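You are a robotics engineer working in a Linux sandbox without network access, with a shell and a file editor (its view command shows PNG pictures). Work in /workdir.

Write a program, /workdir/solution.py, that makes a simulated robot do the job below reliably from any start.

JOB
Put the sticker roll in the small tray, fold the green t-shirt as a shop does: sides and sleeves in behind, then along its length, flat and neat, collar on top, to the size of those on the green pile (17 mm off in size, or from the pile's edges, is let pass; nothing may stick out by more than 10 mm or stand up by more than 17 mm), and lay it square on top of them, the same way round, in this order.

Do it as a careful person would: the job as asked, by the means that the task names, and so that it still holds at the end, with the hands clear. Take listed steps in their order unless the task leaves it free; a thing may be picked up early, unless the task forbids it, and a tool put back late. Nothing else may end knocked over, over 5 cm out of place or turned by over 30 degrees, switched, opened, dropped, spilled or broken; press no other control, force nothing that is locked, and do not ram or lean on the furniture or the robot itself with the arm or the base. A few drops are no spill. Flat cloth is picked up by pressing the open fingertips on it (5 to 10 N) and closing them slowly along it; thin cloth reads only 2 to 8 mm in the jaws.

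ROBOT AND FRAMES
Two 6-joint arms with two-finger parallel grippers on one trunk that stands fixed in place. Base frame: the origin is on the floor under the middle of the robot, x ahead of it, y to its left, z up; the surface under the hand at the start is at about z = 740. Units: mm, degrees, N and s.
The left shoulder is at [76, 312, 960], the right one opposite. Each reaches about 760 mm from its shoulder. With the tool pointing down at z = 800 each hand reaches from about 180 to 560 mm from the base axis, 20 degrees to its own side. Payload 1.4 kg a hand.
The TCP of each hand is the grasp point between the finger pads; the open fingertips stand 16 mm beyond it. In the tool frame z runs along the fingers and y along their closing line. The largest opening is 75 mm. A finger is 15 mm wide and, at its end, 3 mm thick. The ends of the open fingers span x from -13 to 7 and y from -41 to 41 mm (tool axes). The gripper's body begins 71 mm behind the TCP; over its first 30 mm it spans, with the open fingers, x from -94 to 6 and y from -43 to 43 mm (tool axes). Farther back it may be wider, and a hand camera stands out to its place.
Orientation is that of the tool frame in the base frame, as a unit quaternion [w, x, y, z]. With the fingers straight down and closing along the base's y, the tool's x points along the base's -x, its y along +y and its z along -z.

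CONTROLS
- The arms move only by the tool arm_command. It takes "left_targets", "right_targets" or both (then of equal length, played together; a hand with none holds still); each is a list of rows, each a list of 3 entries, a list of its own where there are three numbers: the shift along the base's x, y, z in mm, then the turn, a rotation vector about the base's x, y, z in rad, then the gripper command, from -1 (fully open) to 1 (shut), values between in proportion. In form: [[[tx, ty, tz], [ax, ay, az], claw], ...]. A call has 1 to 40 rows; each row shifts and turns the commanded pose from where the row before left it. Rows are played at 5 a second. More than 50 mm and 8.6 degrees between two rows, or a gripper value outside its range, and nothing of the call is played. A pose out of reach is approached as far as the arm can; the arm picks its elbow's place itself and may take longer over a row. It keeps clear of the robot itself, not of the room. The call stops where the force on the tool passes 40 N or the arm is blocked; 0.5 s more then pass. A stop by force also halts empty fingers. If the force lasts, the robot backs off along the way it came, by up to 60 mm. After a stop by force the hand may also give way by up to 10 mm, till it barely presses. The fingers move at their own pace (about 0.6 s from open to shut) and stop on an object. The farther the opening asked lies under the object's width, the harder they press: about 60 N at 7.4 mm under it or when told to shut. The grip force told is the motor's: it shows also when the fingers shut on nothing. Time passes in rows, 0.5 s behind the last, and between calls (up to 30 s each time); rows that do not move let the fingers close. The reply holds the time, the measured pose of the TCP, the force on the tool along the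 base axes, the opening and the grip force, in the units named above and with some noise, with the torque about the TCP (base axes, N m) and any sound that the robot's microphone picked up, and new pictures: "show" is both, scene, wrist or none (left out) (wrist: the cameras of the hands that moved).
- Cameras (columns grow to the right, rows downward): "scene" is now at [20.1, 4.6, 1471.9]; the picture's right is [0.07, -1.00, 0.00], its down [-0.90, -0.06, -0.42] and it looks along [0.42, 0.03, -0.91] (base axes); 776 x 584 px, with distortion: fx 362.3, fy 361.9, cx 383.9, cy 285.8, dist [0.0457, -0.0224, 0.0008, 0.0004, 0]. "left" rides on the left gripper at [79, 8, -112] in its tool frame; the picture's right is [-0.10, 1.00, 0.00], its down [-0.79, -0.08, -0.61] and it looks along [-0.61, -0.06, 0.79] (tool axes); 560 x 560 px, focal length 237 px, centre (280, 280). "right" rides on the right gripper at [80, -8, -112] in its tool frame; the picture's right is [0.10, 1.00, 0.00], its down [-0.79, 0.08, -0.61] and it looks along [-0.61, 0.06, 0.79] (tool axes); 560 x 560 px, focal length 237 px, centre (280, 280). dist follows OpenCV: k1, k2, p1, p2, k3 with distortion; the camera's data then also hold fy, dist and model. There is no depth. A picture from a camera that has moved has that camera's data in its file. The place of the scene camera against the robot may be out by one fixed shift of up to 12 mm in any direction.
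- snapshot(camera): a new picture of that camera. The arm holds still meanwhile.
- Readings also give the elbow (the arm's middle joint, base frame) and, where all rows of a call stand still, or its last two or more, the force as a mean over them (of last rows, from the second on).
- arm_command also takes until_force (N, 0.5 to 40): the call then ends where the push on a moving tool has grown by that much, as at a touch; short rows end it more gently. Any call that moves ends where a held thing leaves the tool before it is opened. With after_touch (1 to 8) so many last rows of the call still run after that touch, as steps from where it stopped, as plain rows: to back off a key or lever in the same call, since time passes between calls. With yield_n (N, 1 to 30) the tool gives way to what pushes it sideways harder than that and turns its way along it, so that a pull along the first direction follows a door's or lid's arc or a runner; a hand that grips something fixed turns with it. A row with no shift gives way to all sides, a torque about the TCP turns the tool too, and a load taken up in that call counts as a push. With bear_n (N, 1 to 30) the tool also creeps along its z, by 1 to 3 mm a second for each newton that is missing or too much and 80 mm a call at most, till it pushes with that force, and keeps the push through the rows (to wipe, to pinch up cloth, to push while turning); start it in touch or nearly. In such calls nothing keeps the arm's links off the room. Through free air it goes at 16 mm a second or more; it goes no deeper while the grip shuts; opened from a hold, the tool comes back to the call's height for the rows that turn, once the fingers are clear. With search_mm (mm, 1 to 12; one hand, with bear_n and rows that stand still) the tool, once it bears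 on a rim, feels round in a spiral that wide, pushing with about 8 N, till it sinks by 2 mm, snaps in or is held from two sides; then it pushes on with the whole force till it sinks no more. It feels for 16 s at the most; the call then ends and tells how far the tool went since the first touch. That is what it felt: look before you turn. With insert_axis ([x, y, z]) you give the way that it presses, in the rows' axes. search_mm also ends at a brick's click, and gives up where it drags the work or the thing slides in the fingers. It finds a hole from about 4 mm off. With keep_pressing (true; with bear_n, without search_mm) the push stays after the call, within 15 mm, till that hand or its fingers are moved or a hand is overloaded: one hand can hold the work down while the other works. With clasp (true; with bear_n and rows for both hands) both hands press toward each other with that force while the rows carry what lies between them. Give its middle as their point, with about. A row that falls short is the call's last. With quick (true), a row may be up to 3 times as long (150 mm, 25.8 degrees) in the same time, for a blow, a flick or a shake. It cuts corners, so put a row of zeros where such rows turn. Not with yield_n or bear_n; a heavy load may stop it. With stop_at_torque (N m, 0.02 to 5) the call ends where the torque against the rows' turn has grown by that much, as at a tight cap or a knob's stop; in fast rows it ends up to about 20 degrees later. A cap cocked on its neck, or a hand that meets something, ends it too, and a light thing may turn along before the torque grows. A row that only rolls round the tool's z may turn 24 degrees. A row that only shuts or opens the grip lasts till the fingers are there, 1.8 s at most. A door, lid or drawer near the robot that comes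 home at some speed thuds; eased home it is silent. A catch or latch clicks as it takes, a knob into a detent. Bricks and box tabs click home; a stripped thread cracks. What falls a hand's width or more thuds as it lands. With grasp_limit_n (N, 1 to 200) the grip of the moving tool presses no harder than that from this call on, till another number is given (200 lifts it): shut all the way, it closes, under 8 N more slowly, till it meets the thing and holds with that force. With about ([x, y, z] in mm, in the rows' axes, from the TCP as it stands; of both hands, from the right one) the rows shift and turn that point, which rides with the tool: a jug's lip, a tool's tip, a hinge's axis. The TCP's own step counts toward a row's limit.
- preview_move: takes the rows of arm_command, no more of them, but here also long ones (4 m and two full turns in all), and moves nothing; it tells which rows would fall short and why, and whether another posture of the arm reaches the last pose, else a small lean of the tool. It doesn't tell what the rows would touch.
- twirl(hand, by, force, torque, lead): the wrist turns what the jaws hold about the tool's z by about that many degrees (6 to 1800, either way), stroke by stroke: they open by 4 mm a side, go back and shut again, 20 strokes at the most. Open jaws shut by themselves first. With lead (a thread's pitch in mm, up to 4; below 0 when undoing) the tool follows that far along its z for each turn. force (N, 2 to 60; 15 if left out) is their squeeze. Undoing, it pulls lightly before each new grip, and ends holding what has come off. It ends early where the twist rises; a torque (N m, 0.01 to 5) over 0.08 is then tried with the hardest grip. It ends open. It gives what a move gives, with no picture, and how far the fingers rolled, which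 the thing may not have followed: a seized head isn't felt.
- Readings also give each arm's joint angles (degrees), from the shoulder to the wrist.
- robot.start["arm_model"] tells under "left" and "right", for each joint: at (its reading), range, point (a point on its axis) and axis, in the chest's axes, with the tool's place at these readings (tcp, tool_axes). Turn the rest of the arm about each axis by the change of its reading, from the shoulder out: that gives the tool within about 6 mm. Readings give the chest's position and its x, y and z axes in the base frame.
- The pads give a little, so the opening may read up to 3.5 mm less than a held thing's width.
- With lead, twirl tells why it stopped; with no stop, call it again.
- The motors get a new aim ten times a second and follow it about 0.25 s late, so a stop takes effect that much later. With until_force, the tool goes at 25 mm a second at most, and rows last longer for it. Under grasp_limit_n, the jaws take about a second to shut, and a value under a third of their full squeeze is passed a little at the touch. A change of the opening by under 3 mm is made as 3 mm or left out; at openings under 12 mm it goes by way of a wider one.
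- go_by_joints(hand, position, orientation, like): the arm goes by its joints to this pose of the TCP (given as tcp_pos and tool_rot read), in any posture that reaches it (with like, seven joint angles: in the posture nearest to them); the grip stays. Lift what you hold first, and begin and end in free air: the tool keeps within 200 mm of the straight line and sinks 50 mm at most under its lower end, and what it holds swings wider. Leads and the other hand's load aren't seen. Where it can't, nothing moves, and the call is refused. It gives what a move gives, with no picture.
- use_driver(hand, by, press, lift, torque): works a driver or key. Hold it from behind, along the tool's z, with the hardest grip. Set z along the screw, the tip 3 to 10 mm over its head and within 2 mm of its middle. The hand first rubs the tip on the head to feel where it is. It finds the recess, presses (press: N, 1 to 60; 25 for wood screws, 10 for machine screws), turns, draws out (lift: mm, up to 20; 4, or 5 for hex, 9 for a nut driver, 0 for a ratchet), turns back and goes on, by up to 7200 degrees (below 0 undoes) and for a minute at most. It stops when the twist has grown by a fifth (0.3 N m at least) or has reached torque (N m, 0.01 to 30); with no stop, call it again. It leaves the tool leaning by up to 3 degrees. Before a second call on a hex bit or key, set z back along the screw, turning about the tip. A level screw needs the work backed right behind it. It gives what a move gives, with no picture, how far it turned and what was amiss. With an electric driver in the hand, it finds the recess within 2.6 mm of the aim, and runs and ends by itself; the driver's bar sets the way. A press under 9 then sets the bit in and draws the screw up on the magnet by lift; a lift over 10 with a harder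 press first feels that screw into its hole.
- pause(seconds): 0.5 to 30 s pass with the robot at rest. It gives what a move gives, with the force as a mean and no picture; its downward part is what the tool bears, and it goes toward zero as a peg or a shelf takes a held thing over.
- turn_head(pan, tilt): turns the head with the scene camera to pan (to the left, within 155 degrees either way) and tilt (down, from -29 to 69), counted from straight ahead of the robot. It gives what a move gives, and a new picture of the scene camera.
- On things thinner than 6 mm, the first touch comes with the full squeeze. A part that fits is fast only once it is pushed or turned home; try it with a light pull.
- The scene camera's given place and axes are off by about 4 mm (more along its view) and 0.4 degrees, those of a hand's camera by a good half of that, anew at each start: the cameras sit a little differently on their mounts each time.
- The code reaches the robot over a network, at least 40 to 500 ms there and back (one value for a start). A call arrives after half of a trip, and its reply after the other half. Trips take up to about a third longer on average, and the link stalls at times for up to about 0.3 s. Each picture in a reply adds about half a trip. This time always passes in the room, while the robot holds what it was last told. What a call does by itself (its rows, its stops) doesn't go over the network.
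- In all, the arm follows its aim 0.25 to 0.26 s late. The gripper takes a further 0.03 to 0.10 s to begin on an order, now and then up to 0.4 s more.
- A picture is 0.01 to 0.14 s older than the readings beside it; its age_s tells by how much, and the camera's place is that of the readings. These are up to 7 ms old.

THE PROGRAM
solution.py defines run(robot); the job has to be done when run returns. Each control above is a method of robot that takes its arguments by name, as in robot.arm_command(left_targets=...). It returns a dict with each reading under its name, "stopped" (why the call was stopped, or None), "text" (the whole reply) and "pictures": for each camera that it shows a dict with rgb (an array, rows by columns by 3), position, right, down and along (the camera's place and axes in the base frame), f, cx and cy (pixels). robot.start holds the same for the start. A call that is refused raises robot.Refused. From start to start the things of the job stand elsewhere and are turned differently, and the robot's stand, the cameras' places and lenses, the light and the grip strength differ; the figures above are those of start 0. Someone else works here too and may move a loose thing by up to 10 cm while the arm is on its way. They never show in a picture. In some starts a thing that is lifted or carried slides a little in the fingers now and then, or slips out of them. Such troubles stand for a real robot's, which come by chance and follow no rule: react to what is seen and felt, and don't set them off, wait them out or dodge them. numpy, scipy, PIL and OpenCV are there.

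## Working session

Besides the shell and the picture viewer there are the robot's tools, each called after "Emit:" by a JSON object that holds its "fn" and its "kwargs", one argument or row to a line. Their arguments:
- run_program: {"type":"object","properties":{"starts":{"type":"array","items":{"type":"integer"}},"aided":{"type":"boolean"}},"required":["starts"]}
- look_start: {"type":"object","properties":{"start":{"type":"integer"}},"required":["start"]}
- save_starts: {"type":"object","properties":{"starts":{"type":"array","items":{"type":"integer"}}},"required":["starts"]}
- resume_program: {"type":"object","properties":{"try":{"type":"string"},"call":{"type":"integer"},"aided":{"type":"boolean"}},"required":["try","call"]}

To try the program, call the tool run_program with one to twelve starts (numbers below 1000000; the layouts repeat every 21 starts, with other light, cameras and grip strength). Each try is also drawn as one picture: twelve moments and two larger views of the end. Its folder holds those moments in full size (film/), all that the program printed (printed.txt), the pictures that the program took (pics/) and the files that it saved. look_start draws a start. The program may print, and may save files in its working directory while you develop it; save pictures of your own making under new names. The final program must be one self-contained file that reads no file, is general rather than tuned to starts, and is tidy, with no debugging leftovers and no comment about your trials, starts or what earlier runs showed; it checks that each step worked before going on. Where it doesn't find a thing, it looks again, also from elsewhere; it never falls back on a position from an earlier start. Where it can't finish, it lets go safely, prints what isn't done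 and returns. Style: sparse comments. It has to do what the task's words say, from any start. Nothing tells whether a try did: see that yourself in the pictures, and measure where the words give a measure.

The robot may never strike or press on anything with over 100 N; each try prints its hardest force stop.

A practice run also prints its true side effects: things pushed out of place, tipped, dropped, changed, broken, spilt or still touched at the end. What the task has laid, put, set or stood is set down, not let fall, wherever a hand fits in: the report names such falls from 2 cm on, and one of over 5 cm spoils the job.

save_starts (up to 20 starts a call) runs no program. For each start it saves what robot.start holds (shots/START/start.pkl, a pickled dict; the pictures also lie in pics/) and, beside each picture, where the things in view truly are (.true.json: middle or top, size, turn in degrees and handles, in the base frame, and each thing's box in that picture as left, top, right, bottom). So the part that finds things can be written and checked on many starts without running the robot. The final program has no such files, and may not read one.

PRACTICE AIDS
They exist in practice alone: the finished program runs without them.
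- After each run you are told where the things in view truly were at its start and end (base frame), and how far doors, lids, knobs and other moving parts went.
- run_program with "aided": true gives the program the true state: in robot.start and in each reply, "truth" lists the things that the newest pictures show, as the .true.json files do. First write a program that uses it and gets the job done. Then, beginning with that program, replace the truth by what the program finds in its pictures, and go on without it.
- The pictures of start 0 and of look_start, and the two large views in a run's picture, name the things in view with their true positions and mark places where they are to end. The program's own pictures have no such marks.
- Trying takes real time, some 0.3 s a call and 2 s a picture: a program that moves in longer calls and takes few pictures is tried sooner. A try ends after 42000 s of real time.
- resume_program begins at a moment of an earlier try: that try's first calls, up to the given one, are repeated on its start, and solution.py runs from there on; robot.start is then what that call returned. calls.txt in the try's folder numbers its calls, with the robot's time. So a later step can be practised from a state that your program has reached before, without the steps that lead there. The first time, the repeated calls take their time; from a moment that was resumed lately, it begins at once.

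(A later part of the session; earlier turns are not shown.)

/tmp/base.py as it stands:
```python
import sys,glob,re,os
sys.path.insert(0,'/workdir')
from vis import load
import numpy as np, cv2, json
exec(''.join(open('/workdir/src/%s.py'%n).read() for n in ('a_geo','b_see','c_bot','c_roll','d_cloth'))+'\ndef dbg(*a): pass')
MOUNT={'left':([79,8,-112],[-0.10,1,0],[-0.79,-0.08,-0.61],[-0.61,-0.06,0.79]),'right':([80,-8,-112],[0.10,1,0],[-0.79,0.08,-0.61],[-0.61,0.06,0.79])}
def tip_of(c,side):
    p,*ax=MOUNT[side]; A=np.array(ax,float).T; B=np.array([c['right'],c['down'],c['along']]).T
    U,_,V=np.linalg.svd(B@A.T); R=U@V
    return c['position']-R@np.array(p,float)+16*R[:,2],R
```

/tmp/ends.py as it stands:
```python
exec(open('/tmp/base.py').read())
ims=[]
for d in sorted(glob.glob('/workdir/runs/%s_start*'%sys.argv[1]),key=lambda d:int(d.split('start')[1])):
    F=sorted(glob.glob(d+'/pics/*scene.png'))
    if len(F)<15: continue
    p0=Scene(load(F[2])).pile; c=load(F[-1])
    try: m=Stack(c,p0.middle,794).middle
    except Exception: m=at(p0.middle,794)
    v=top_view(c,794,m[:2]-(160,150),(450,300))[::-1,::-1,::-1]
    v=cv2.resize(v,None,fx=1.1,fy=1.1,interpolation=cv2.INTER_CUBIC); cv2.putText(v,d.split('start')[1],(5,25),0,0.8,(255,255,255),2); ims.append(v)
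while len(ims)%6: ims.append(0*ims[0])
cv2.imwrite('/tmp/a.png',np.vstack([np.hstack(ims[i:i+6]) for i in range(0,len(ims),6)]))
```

Emit:
{"fn": "run_program", "kwargs": {
  "starts": [211,212,213,214,215,216,217,218,219,220,221,222]
}}

```text
start 211: the program ran to its end; ended at 471 s after 266 calls; force stops 0; side effects: none; picture: runs/064_start211/film.png
truly, at the start (base frame, mm): sticker roll middle [339.0, 261.0, 754.0], turned 170.0 degrees; prize dish top [627.0, -376.0, 744.0], turned -180.0 degrees; green t-shirt middle [427.0, -12.0, 742.0], its own corners (two of the hem, then the upper outer ends) [[577.0, 231.0, 742.0], [245.0, 208.0, 742.0], [184.0, -144.0, 743.0], [687.0, -109.0, 743.0]], the middle of its top edge [442.0, -214.0, 742.0], 100% lying open; folded green t-shirt middle [424.0, -375.0, 771.0], turned -83.0 degrees; folded green t-shirt middle [424.0, -367.0, 750.0], turned -86.0 degrees; small tray middle [627.0, -376.0, 751.0], turned -180.0 degrees
truly, at the end (base frame, mm): sticker roll middle [628.0, -375.0, 758.0], turned 92.0 degrees; prize dish top [627.0, -376.0, 744.0], turned -180.0 degrees; green t-shirt middle [407.0, -366.0, 793.0], its own corners (two of the hem, then the upper outer ends) [[494.0, -337.0, 787.0], [492.0, -392.0, 789.0], [449.0, -296.0, 794.0], [475.0, -404.0, 801.0]], the middle of its top edge [519.0, -356.0, 783.0], 27% lying open; folded green t-shirt middle [421.0, -369.0, 771.0], turned -82.0 degrees; folded green t-shirt middle [424.0, -363.0, 750.0], turned -84.0 degrees
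Done.

start 212: the program ran to its end; ended at 349 s after 264 calls; force stops 0; side effects: none; picture: runs/064_start212/film.png
truly, at the start (base frame, mm): sticker roll middle [323.0, 312.0, 754.0], turned 46.0 degrees; prize dish top [631.0, -318.0, 744.0], turned -167.0 degrees; green t-shirt middle [405.0, 5.0, 742.0], its own corners (two of the hem, then the upper outer ends) [[526.0, 264.0, 742.0], [198.0, 202.0, 742.0], [179.0, -155.0, 743.0], [675.0, -60.0, 743.0]], the middle of its top edge [443.0, -194.0, 742.0], 100% lying open; folded green t-shirt middle [423.0, -343.0, 771.0], turned -85.0 degrees; folded green t-shirt middle [421.0, -342.0, 750.0], turned -88.0 degrees; small tray middle [631.0, -318.0, 751.0], turned -167.0 degrees
truly, at the end (base frame, mm): sticker roll middle [644.0, -322.0, 758.0], turned -37.0 degrees; prize dish top [631.0, -318.0, 744.0], turned -167.0 degrees; green t-shirt middle [408.0, -343.0, 792.0], its own corners (two of the hem, then the upper outer ends) [[484.0, -295.0, 786.0], [484.0, -372.0, 787.0], [460.0, -287.0, 793.0], [468.0, -390.0, 804.0]], the middle of its top edge [523.0, -320.0, 783.0], 29% lying open; folded green t-shirt middle [421.0, -342.0, 771.0], turned -83.0 degrees; folded green t-shirt middle [421.0, -341.0, 750.0], turned -85.0 degrees
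Done.

start 213: the program ran to its end; ended at 351 s after 246 calls; force stops 0; side effects: none; picture: runs/064_start213/film.png
truly, at the start (base frame, mm): sticker roll middle [402.0, 421.0, 754.0], turned 55.0 degrees; prize dish top [621.0, -303.0, 744.0], turned 170.0 degrees; green t-shirt middle [415.0, 85.0, 742.0], its own corners (two of the hem, then the upper outer ends) [[553.0, 335.0, 742.0], [222.0, 295.0, 742.0], [178.0, -59.0, 743.0], [679.0, 1.0, 743.0]], the middle of its top edge [439.0, -116.0, 742.0], 100% lying open; folded green t-shirt middle [406.0, -259.0, 771.0], turned -86.0 degrees; folded green t-shirt middle [405.0, -256.0, 750.0], turned -89.0 degrees
truly, at the end (base frame, mm): sticker roll middle [620.0, -305.0, 758.0], turned -34.0 degrees; prize dish top [621.0, -303.0, 744.0], turned 170.0 degrees; green t-shirt middle [384.0, -256.0, 792.0], its own corners (two of the hem, then the upper outer ends) [[473.0, -197.0, 785.0], [463.0, -277.0, 786.0], [437.0, -192.0, 795.0], [438.0, -299.0, 802.0]], the middle of its top edge [498.0, -255.0, 783.0], 28% lying open; folded green t-shirt middle [400.0, -257.0, 771.0], turned -86.0 degrees; folded green t-shirt middle [402.0, -256.0, 750.0], turned -90.0 degrees
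Done.

start 214: the program ran to its end; ended at 366 s after 242 calls; force stops 0; side effects: none; picture: runs/064_start214/film.png
truly, at the start (base frame, mm): sticker roll middle [425.0, 365.0, 754.0], turned 29.0 degrees; prize dish top [601.0, -327.0, 744.0], turned 173.0 degrees; green t-shirt middle [439.0, 47.0, 742.0], its own corners (two of the hem, then the upper outer ends) [[610.0, 276.0, 742.0], [277.0, 282.0, 742.0], [185.0, -63.0, 743.0], [690.0, -72.0, 743.0]], the middle of its top edge [436.0, -156.0, 742.0], 100% lying open; folded green t-shirt middle [386.0, -316.0, 771.0], turned -77.0 degrees; folded green t-shirt middle [384.0, -309.0, 750.0], turned -80.0 degrees; small tray middle [601.0, -327.0, 751.0], turned 173.0 degrees
truly, at the end (base frame, mm): sticker roll middle [605.0, -330.0, 758.0], turned -62.0 degrees; prize dish top [601.0, -327.0, 744.0], turned 173.0 degrees; green t-shirt middle [370.0, -320.0, 794.0], its own corners (two of the hem, then the upper outer ends) [[440.0, -274.0, 784.0], [434.0, -303.0, 802.0], [425.0, -252.0, 799.0], [420.0, -352.0, 795.0]], the middle of its top edge [470.0, -287.0, 783.0], 26% lying open; folded green t-shirt middle [379.0, -312.0, 771.0], turned -79.0 degrees; folded green t-shirt middle [380.0, -301.0, 750.0], turned -84.0 degrees
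Done.

start 215: the program ran to its end; ended at 340 s after 272 calls; force stops 0; side effects: none; picture: runs/064_start215/film.png
truly, at the start (base frame, mm): sticker roll middle [315.0, 269.0, 754.0], turned -128.0 degrees; prize dish top [649.0, -321.0, 744.0], turned -179.0 degrees; green t-shirt middle [435.0, 8.0, 742.0], its own corners (two of the hem, then the upper outer ends) [[566.0, 261.0, 742.0], [237.0, 214.0, 742.0], [201.0, -141.0, 743.0], [701.0, -70.0, 743.0]], the middle of its top edge [463.0, -193.0, 742.0], 100% lying open; folded green t-shirt middle [443.0, -347.0, 771.0], turned -85.0 degrees; folded green t-shirt middle [441.0, -345.0, 750.0], turned -88.0 degrees; small tray middle [649.0, -321.0, 751.0], turned -179.0 degrees
truly, at the end (base frame, mm): sticker roll middle [657.0, -320.0, 758.0], turned 158.0 degrees; prize dish top [649.0, -321.0, 744.0], turned -179.0 degrees; green t-shirt middle [423.0, -353.0, 793.0], its own corners (two of the hem, then the upper outer ends) [[503.0, -283.0, 786.0], [513.0, -379.0, 787.0], [483.0, -305.0, 790.0], [485.0, -394.0, 803.0]], the middle of its top edge [535.0, -351.0, 783.0], 28% lying open; folded green t-shirt middle [432.0, -351.0, 771.0], turned -85.0 degrees; folded green t-shirt middle [434.0, -347.0, 750.0], turned -87.0 degrees
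Done.

start 216: the program ran to its end; ended at 341 s after 266 calls; force stops 0; side effects: none; picture: runs/064_start216/film.png
truly, at the start (base frame, mm): sticker roll middle [437.0, 368.0, 754.0], turned -34.0 degrees; prize dish top [658.0, -340.0, 744.0], turned -178.0 degrees; green t-shirt middle [444.0, 16.0, 742.0], its own corners (two of the hem, then the upper outer ends) [[584.0, 264.0, 742.0], [253.0, 228.0, 742.0], [206.0, -126.0, 743.0], [707.0, -71.0, 743.0]], the middle of its top edge [466.0, -186.0, 742.0], 100% lying open; folded green t-shirt middle [451.0, -349.0, 771.0], turned -84.0 degrees; folded green t-shirt middle [451.0, -344.0, 750.0], turned -86.0 degrees
truly, at the end (base frame, mm): sticker roll middle [660.0, -340.0, 758.0], turned -117.0 degrees; prize dish top [658.0, -340.0, 744.0], turned -178.0 degrees; green t-shirt middle [431.0, -351.0, 793.0], its own corners (two of the hem, then the upper outer ends) [[518.0, -283.0, 785.0], [524.0, -366.0, 786.0], [490.0, -293.0, 792.0], [484.0, -401.0, 798.0]], the middle of its top edge [541.0, -347.0, 783.0], 27% lying open; folded green t-shirt middle [444.0, -353.0, 771.0], turned -86.0 degrees; folded green t-shirt middle [446.0, -348.0, 750.0], turned -86.0 degrees
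Done.

start 217: the program ran to its end; ended at 336 s after 256 calls; force stops 0; side effects: none; picture: runs/064_start217/film.png
truly, at the start (base frame, mm): sticker roll middle [441.0, 458.0, 754.0], turned 69.0 degrees; prize dish top [636.0, -193.0, 744.0], turned -175.0 degrees; green t-shirt middle [416.0, 119.0, 742.0], its own corners (two of the hem, then the upper outer ends) [[547.0, 372.0, 742.0], [217.0, 324.0, 742.0], [183.0, -31.0, 743.0], [682.0, 42.0, 743.0]], the middle of its top edge [445.0, -82.0, 742.0], 100% lying open; folded green t-shirt middle [423.0, -240.0, 771.0], turned -70.0 degrees; folded green t-shirt middle [421.0, -232.0, 750.0], turned -72.0 degrees; small tray middle [636.0, -193.0, 751.0], turned -175.0 degrees
truly, at the end (base frame, mm): sticker roll middle [640.0, -189.0, 758.0], turned -35.0 degrees; prize dish top [636.0, -193.0, 744.0], turned -175.0 degrees; green t-shirt middle [408.0, -238.0, 793.0], its own corners (two of the hem, then the upper outer ends) [[495.0, -187.0, 793.0], [501.0, -231.0, 794.0], [423.0, -162.0, 792.0], [471.0, -264.0, 800.0]], the middle of its top edge [509.0, -196.0, 786.0], 27% lying open; folded green t-shirt middle [417.0, -238.0, 771.0], turned -70.0 degrees; folded green t-shirt middle [418.0, -231.0, 750.0], turned -75.0 degrees
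Done.

start 218: the program ran to its end; ended at 389 s after 278 calls; force stops 0; side effects: none; picture: runs/064_start218/film.png
truly, at the start (base frame, mm): sticker roll middle [394.0, 364.0, 754.0], turned -121.0 degrees; prize dish top [657.0, -303.0, 744.0], turned -180.0 degrees; green t-shirt middle [455.0, 59.0, 742.0], its own corners (two of the hem, then the upper outer ends) [[603.0, 303.0, 742.0], [271.0, 277.0, 742.0], [212.0, -75.0, 743.0], [715.0, -36.0, 743.0]], the middle of its top edge [470.0, -143.0, 742.0], 100% lying open; folded green t-shirt middle [450.0, -291.0, 771.0], turned -91.0 degrees; folded green t-shirt middle [448.0, -290.0, 750.0], turned -94.0 degrees
truly, at the end (base frame, mm): sticker roll middle [659.0, -301.0, 758.0], turned 147.0 degrees; prize dish top [657.0, -303.0, 744.0], turned -180.0 degrees; green t-shirt middle [432.0, -283.0, 792.0], its own corners (two of the hem, then the upper outer ends) [[520.0, -225.0, 786.0], [512.0, -296.0, 786.0], [484.0, -212.0, 793.0], [500.0, -321.0, 797.0]], the middle of its top edge [544.0, -260.0, 783.0], 28% lying open; folded green t-shirt middle [447.0, -284.0, 771.0], turned -86.0 degrees; folded green t-shirt middle [450.0, -280.0, 750.0], turned -87.0 degrees
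Done.

start 219: the program ran to its end; ended at 346 s after 262 calls; force stops 0; side effects: none; picture: runs/064_start219/film.png
truly, at the start (base frame, mm): sticker roll middle [525.0, 240.0, 754.0], turned -62.0 degrees; green t-shirt middle [422.0, -74.0, 742.0], its own corners (two of the hem, then the upper outer ends) [[554.0, 179.0, 742.0], [224.0, 132.0, 742.0], [188.0, -223.0, 743.0], [688.0, -152.0, 743.0]], the middle of its top edge [450.0, -275.0, 742.0], 100% lying open; folded green t-shirt middle [437.0, -443.0, 771.0], turned -81.0 degrees; folded green t-shirt middle [437.0, -437.0, 750.0], turned -84.0 degrees; small tray middle [646.0, -423.0, 751.0], turned -176.0 degrees
truly, at the end (base frame, mm): sticker roll middle [651.0, -426.0, 758.0], turned -144.0 degrees; prize dish top [646.0, -423.0, 744.0], turned -176.0 degrees; green t-shirt middle [430.0, -438.0, 792.0], its own corners (two of the hem, then the upper outer ends) [[516.0, -372.0, 788.0], [519.0, -450.0, 786.0], [471.0, -368.0, 792.0], [484.0, -472.0, 796.0]], the middle of its top edge [536.0, -401.0, 783.0], 28% lying open; folded green t-shirt middle [444.0, -437.0, 771.0], turned -78.0 degrees; folded green t-shirt middle [445.0, -429.0, 750.0], turned -80.0 degrees
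Done.

start 220: the program ran to its end; ended at 357 s after 262 calls; force stops 0; side effects: none; picture: runs/064_start220/film.png
truly, at the start (base frame, mm): sticker roll middle [374.0, 333.0, 754.0], turned -78.0 degrees; prize dish top [633.0, -282.0, 744.0], turned -170.0 degrees; green t-shirt middle [417.0, 49.0, 742.0], its own corners (two of the hem, then the upper outer ends) [[546.0, 304.0, 742.0], [217.0, 252.0, 742.0], [186.0, -103.0, 743.0], [685.0, -25.0, 743.0]], the middle of its top edge [449.0, -151.0, 742.0], 100% lying open; folded green t-shirt middle [428.0, -297.0, 771.0], turned -84.0 degrees; folded green t-shirt middle [426.0, -295.0, 750.0], turned -87.0 degrees
truly, at the end (base frame, mm): sticker roll middle [644.0, -285.0, 758.0], turned -160.0 degrees; prize dish top [633.0, -282.0, 744.0], turned -170.0 degrees; green t-shirt middle [413.0, -308.0, 793.0], its own corners (two of the hem, then the upper outer ends) [[505.0, -255.0, 785.0], [482.0, -326.0, 796.0], [471.0, -239.0, 794.0], [468.0, -353.0, 797.0]], the middle of its top edge [523.0, -276.0, 783.0], 27% lying open; folded green t-shirt middle [429.0, -304.0, 771.0], turned -82.0 degrees; folded green t-shirt middle [428.0, -297.0, 750.0], turned -83.0 degrees
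Done.

start 221: the program ran to its end; ended at 332 s after 262 calls; force stops 0; side effects: none; picture: runs/064_start221/film.png
truly, at the start (base frame, mm): sticker roll middle [457.0, 261.0, 754.0], turned -150.0 degrees; green t-shirt middle [438.0, -67.0, 742.0], its own corners (two of the hem, then the upper outer ends) [[587.0, 177.0, 742.0], [255.0, 152.0, 742.0], [195.0, -200.0, 743.0], [698.0, -162.0, 743.0]], the middle of its top edge [453.0, -269.0, 742.0], 100% lying open; folded green t-shirt middle [423.0, -410.0, 771.0], turned -95.0 degrees; folded green t-shirt middle [421.0, -412.0, 750.0], turned -98.0 degrees
truly, at the end (base frame, mm): sticker roll middle [643.0, -404.0, 758.0], turned 132.0 degrees; prize dish top [637.0, -403.0, 744.0], turned 180.0 degrees; green t-shirt middle [402.0, -406.0, 794.0], its own corners (two of the hem, then the upper outer ends) [[485.0, -388.0, 792.0], [479.0, -439.0, 791.0], [464.0, -361.0, 799.0], [446.0, -455.0, 795.0]], the middle of its top edge [512.0, -408.0, 783.0], 26% lying open; folded green t-shirt middle [411.0, -408.0, 771.0], turned -96.0 degrees; folded green t-shirt middle [413.0, -411.0, 750.0], turned -96.0 degrees
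Done.

start 222: the program ran to its end; ended at 438 s after 266 calls; force stops 0; side effects: none; picture: runs/064_start222/film.png
truly, at the start (base frame, mm): sticker roll middle [368.0, 304.0, 754.0], turned 178.0 degrees; prize dish top [658.0, -322.0, 744.0], turned -177.0 degrees; green t-shirt middle [437.0, 29.0, 742.0], its own corners (two of the hem, then the upper outer ends) [[572.0, 281.0, 742.0], [242.0, 238.0, 742.0], [202.0, -117.0, 743.0], [702.0, -52.0, 743.0]], the middle of its top edge [463.0, -172.0, 742.0], 100% lying open; folded green t-shirt middle [448.0, -333.0, 771.0], turned -85.0 degrees; folded green t-shirt middle [446.0, -330.0, 750.0], turned -87.0 degrees; small tray middle [658.0, -322.0, 751.0], turned -177.0 degrees
truly, at the end (base frame, mm): sticker roll middle [666.0, -322.0, 758.0], turned 94.0 degrees; prize dish top [658.0, -322.0, 744.0], turned -177.0 degrees; green t-shirt middle [429.0, -328.0, 793.0], its own corners (two of the hem, then the upper outer ends) [[498.0, -275.0, 795.0], [510.0, -349.0, 788.0], [481.0, -254.0, 795.0], [484.0, -370.0, 797.0]], the middle of its top edge [547.0, -323.0, 783.0], 27% lying open; folded green t-shirt middle [448.0, -329.0, 771.0], turned -85.0 degrees; folded green t-shirt middle [451.0, -327.0, 750.0], turned -86.0 degrees
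Done.
```

```bash
cd /workdir; python3 ev2.py 064 211:424,-375,421,-369,-82 212:423,-343,421,-342,-83 213:406,-259,400,-257,-86 214:386,-316,379,-312,-79 215:443,-347,432,-351,-85 216:451,-349,444,-353,-86 217:423,-240,417,-238,-70 218:450,-291,447,-284,-86 219:437,-443,444,-437,-78 220:428,-297,429,-304,-82 221:423,-410,411,-408,-96 222:448,-333,448,-329,-85; python3 /tmp/wstat.py 064 2>/dev/null; for s in 211 212 213 214 215 216 217 218 219 220 221 222; do echo "== $s"; cat runs/064_start$s/printed.txt; done; python3 /tmp/ends.py 064; cat ev2.py
```

```text
211 cam [ 6. 12.] fold,collar,right,left [-2.  2. -4.  3.] dL 1 dW -1
212 cam [ 3. -7.] fold,collar,right,left [-2.  4.  0.  1.] dL 2 dW 1
213 cam [7. 3.] fold,collar,right,left [ 0.  3. -1. -3.] dL 3 dW -5
214 cam [1. 3.] fold,collar,right,left [-6.  3. -3. -8.] dL -3 dW -11
215 cam [16. -2.] fold,collar,right,left [-7.  8.  5. -1.] dL 1 dW 4
216 cam [10. -7.] fold,collar,right,left [-4.  0. -3. -6.] dL -4 dW -10
217 cam [14. -2.] fold,collar,right,left [-7. -1. -7. -1.] dL -8 dW -7
218 cam [ 2. 12.] fold,collar,right,left [-5.  7. -7.  9.] dL 3 dW 1
219 cam [7. 1.] fold,collar,right,left [ 0.  5. -2. -0.] dL 5 dW -2
220 cam [15. -2.] fold,collar,right,left [ 0.  1. -5.  6.] dL 1 dW 0
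221 cam [11. -4.] fold,collar,right,left [-18.  -2.  -6.   4.] dL -20 dW -2
222 cam [-9. -3.] fold,collar,right,left [ 2. -0. -8. -0.] dL 2 dW -8
064_211 one ([263, 259, 257], 93, 10) strip [171, 168, 164, 162, 168] spot 80/84 lay [193] end [158, 159, 172, 182] b [4, -3, -8, 4] dL 0 dW -3
064_212 one ([264, 259, 259], 96, 9) strip [173, 169, 167, 167, 173] spot 88/80 lay [181] end [161, 162, 172, 182] b [2, 0, -3, 1] dL 2 dW -1
/workdir/runs/064_start213 Failed("the shirt's print does not show")
064_214 one ([253, 249, 251], 99, 11) strip [159, 157, 160, 161, 169] spot 83/81 lay [182] end [150, 156, 167, 172] b [0, -4, -9, -6] dL -3 dW -15
064_215 one ([254, 254, 255], 91, 10) strip [175, 173, 171, 172, 177] spot 84/89 lay [211, 210] end [162, 161, 179, 184] b [0, 0, 7, -5] dL 0 dW 1
064_216 one ([257, 254, 256], 92, 10) strip [172, 169, 168, 169, 179] spot 83/89 lay [199] end [152, 157, 170, 177] b [0, -2, 2, -12] dL -2 dW -9
064_217 one ([264, 259, 258], 90, 9) strip [167, 164, 163, 163, 170] spot 81/85 lay [142, 184, 186] end [162, 158, 172, 176] b [-2, -5, -10, 3] dL -7 dW -7
064_218 one ([254, 251, 251], 93, 9) strip [167, 163, 162, 162, 169] spot 78/86 lay [134, 175, 177] end [161, 166, 176, 183] b [-2, 1, -11, 10] dL -1 dW -1
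064_219 one ([253, 253, 254], 91, 11) strip [176, 171, 171, 173, 176] spot 82/90 lay [186] end [173, 178, 179, 182] b [2, -1, -8, 9] dL 0 dW 0
064_220 one ([253, 251, 252], 89, 7) strip [174, 165, 162, 162, 180] spot 84/82 lay [195] end [157, 168, 178, 185] b [4, -5, -2, 1] dL 0 dW 0
064_221 one ([260, 258, 257], 95, 11) strip [175, 174, 175, 173, 179] spot 90/85 lay [191] end [171, 169, 180, 185] b [-10, -5, -4, 1] dL -15 dW -3
064_222 one ([255, 250, 251], 89, 9) strip [167, 161, 160, 160, 166] spot 74/88 lay [182] end [154, 155, 167, 177] b [7, -6, -9, -1] dL 1 dW -9
== 211
Done.
== 212
Done.
== 213
Done.
== 214
Done.
== 215
Done.
== 216
Done.
== 217
Done.
== 218
Done.
== 219
Done.
== 220
Done.
== 221
Done.
== 222
Done.
# ev2.py NNN start:x0,y0,x,y,yaw ...  edges beyond the true pile's, camera offset taken from the pile at the start
import sys,glob,re
from vis import *
G={}; exec(open('src/a_geo.py').read()+open('src/b_see.py').read()+'\ndef dbg(*a): pass',G)
for a in sys.argv[2:]:
    k,x0,y0,x,y,h=map(int,re.split('[:,]',a)); h+=90
    F=sorted(glob.glob('runs/%s_start%d/pics/*_scene.png'%(sys.argv[1],k)))
    off=G['Stack'](load(F[2]),np.array([x0,y0,0.])).middle[:2]-(x0,y0)
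    mid=np.array([x,y])+off; u,v=G['way'](h),G['way'](h+90)
    o=G['outline'](G['Stack'](load(F[-1]),mid,794).mask)-mid; s,t=o@u[:2],o@v[:2]
    b=np.array([-s.min()-114.5,s.max()-114.5,-t.min()-94.5,t.max()-94.5])-(10.7,-6.3,5.4,0)
    print(k,'cam',off.round(),'fold,collar,right,left',b.round(),'dL %d dW %d'%(round(b[:2].sum()),round(b[2:].sum())))
```

View /tmp/a.png

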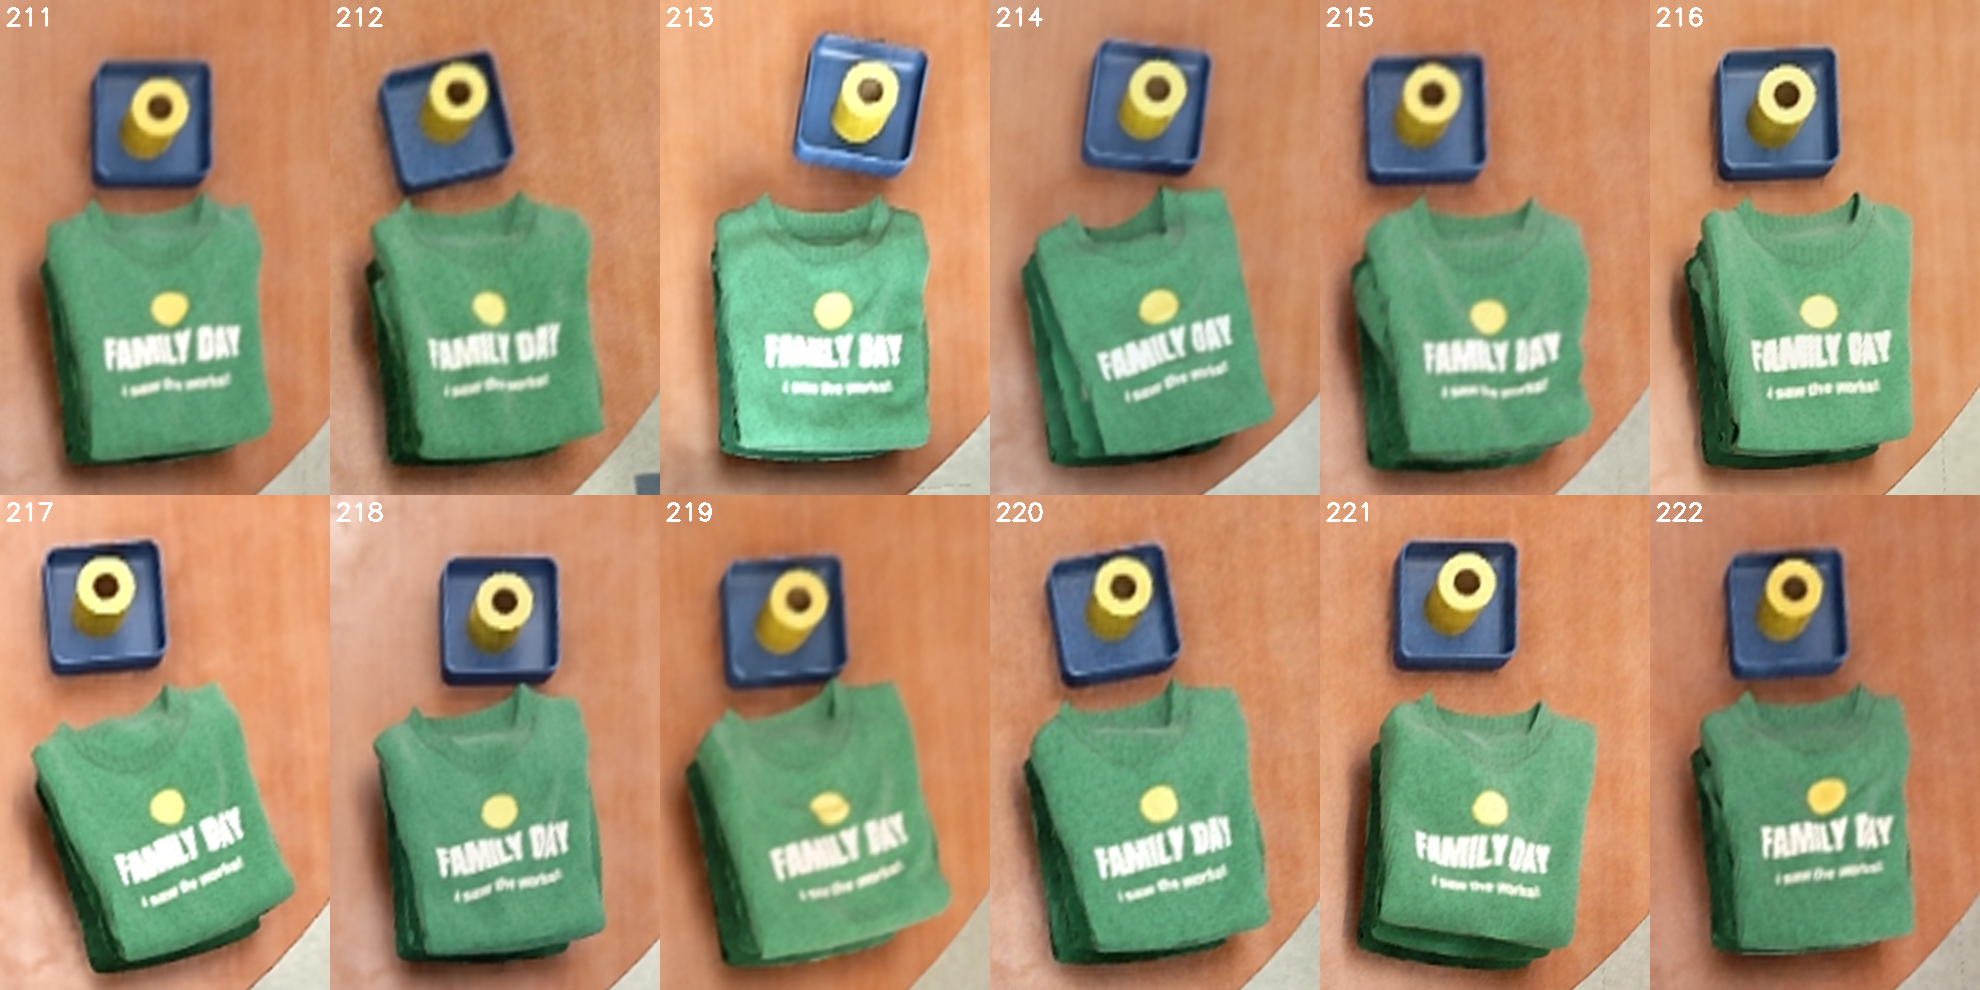

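```bash
cd /workdir; ls runs/064_start214 runs/064_start214/film; ls runs/064_start214/pics | grep png | tail -12; cat /tmp/stages.py; cat /tmp/wstat.py; grep -il -E "thud|left the|slip" runs/064_start*/calls.txt; head -5 runs/064_start211/calls.txt | cut -c1-200
```

```text
runs/064_start214:
calls.txt
film
film.png
pics
printed.txt
solution.py

runs/064_start214/film:
00_0s.png
01_29s.png
02_49s.png
03_79s.png
04_111s.png
05_147s.png
06_158s.png
07_182s.png
08_255s.png
09_338s.png
10_364s.png
11_366s.png
132_scene.png
143_left.png
143_right.png
143_scene.png
145_left.png
145_right.png
145_scene.png
174_scene.png
178_scene.png
270_scene.png
271_scene.png
272_scene.png
exec(open('/tmp/base.py').read())
def stages(d):
    F=sorted(glob.glob(d+'/pics/*scene.png')); N=[int(os.path.basename(f)[:3]) for f in F]
    k=int(np.argmax(np.diff(N)))
    j=k
    while N[j]-N[j-1]<10: j-=1
    # j: hang picture; j+1..k lays; k+1 overhang
    i=j-5
    return dict(start=F[2],strip=F[i-1],pile=F[i],hang=F[j],lays=F[j+1:k+1],neat=F[k+1],end=F[-1],F=F,N=N)
if __name__=='__main__':
    cols=[]
    for a in sys.argv[1:]:
        r,k=a.split(':'); d='/workdir/runs/%s_start%s'%(r,k); S=stages(d)
        pile=Stack(load(S['pile']),vec(410,-270,0))
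        L=Layout(load(S['strip']),CLOTH+5); strip=Shirt(L,L.nearest(vec(450,50)),way(8))
        def view(f,o,u,z,s0,s1):
            s,t=np.mgrid[s1:s0:-1,150:-150:-1]; cam=load(f)
            uv=project(cam,at(o,z)+s[...,None]*u+t[...,None]*np.cross(UP,u))
            return np.ascontiguousarray(cv2.remap(np.ascontiguousarray(cam['rgb']),uv[...,0],uv[...,1],cv2.INTER_CUBIC)[...,::-1])
        ims=[view(S['strip'],strip.origin,strip.u,CLOTH+5,-20,470)]
        for f in (S['lays'][0],S['lays'][-1],S['neat']):
            v=view(f,pile.middle,pile.u,794,-150,150); cv2.rectangle(v,(55,35),(245,265),(0,0,255),1); ims.append(v)
        cv2.putText(ims[0],k+' n%d'%len(S['lays']),(5,20),0,0.7,(255,255,255),2)
        print(k,[int(strip.edge_at(s,1)-strip.edge_at(s,-1)) for s in (30,120,210,300,380)],round(strip.length),'pile',pile.middle.round(),round(heading(pile.u)),'strip',round(heading(strip.u)),[np.round(sides_on(load(f),pile)) for f in S['lays']])
        cols.append(np.vstack(ims))
    cv2.imwrite('/tmp/a.png',np.hstack(cols))
__name__='x'
exec(open('/tmp/stages.py').read())
import pickle
from multiprocessing import Pool
def one(d):
    try:
        S=stages(d)
        pile=Stack(load(S['pile']),vec(410,-270,0))
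        L=Layout(load(S['strip']),CLOTH+5); strip=Shirt(L,L.nearest(vec(450,50)),way(8))
        top=Stack(load(S['neat']),pile.middle,794)
        s,t=pile.local(outline(top.mask))
        b=vec(-s.min(), s.max(), -t.min(), t.max()) - vec(PILE_LENGTH, PILE_LENGTH, PILE_WIDTH, PILE_WIDTH) / 2 - vec(10,-6,5,0)
        ws=[int(np.ptp(t[np.abs(s-k)<4])-5) for k in (-95,-40,20,75)]
        one=''
        for f in S['F'][4:14]:
            try:
                L=Layout(load(f)); sh=Shirt(L,L.nearest(vec(450,50)),way(8))
                w=[int(sh.edge_at(s,1)-sh.edge_at(s,-1)) for s in (30,120,210)]
                if 205<min(w) and max(w)<295 and sh.length>390:
                    one=(w,int(sh.local(sh.spot)[1]-sh.edge_at(330,-1)),round(heading(sh.u))); break
            except Exception: pass
        sp=strip.local(strip.spot)[1]
        return '%s one %s strip %s spot %d/%d lay %s end %s b %s dL %d dW %d'%(d[-12:].replace('start',''),one,[int(strip.edge_at(s,1)-strip.edge_at(s,-1)) for s in (30,120,210,300,380)],sp-strip.edge_at(330,-1),strip.edge_at(330,1)-sp,[int(np.ptp(sides_on(load(f),pile))) for f in S['lays']],ws,b.round().astype(int).tolist(),b[:2].sum(),b[2:].sum())
    except Exception as e: return d+' '+repr(e)
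D=[d for r in sys.argv[1:] for d in sorted(glob.glob('/workdir/runs/%s_start*'%r))]
for d in D: print(one(d),flush=True)
1 0.3 s preview_move
2 1.9 s arm_command
3 2.5 s preview_move
4 5.1 s arm_command
5 6.6 s turn_head
```

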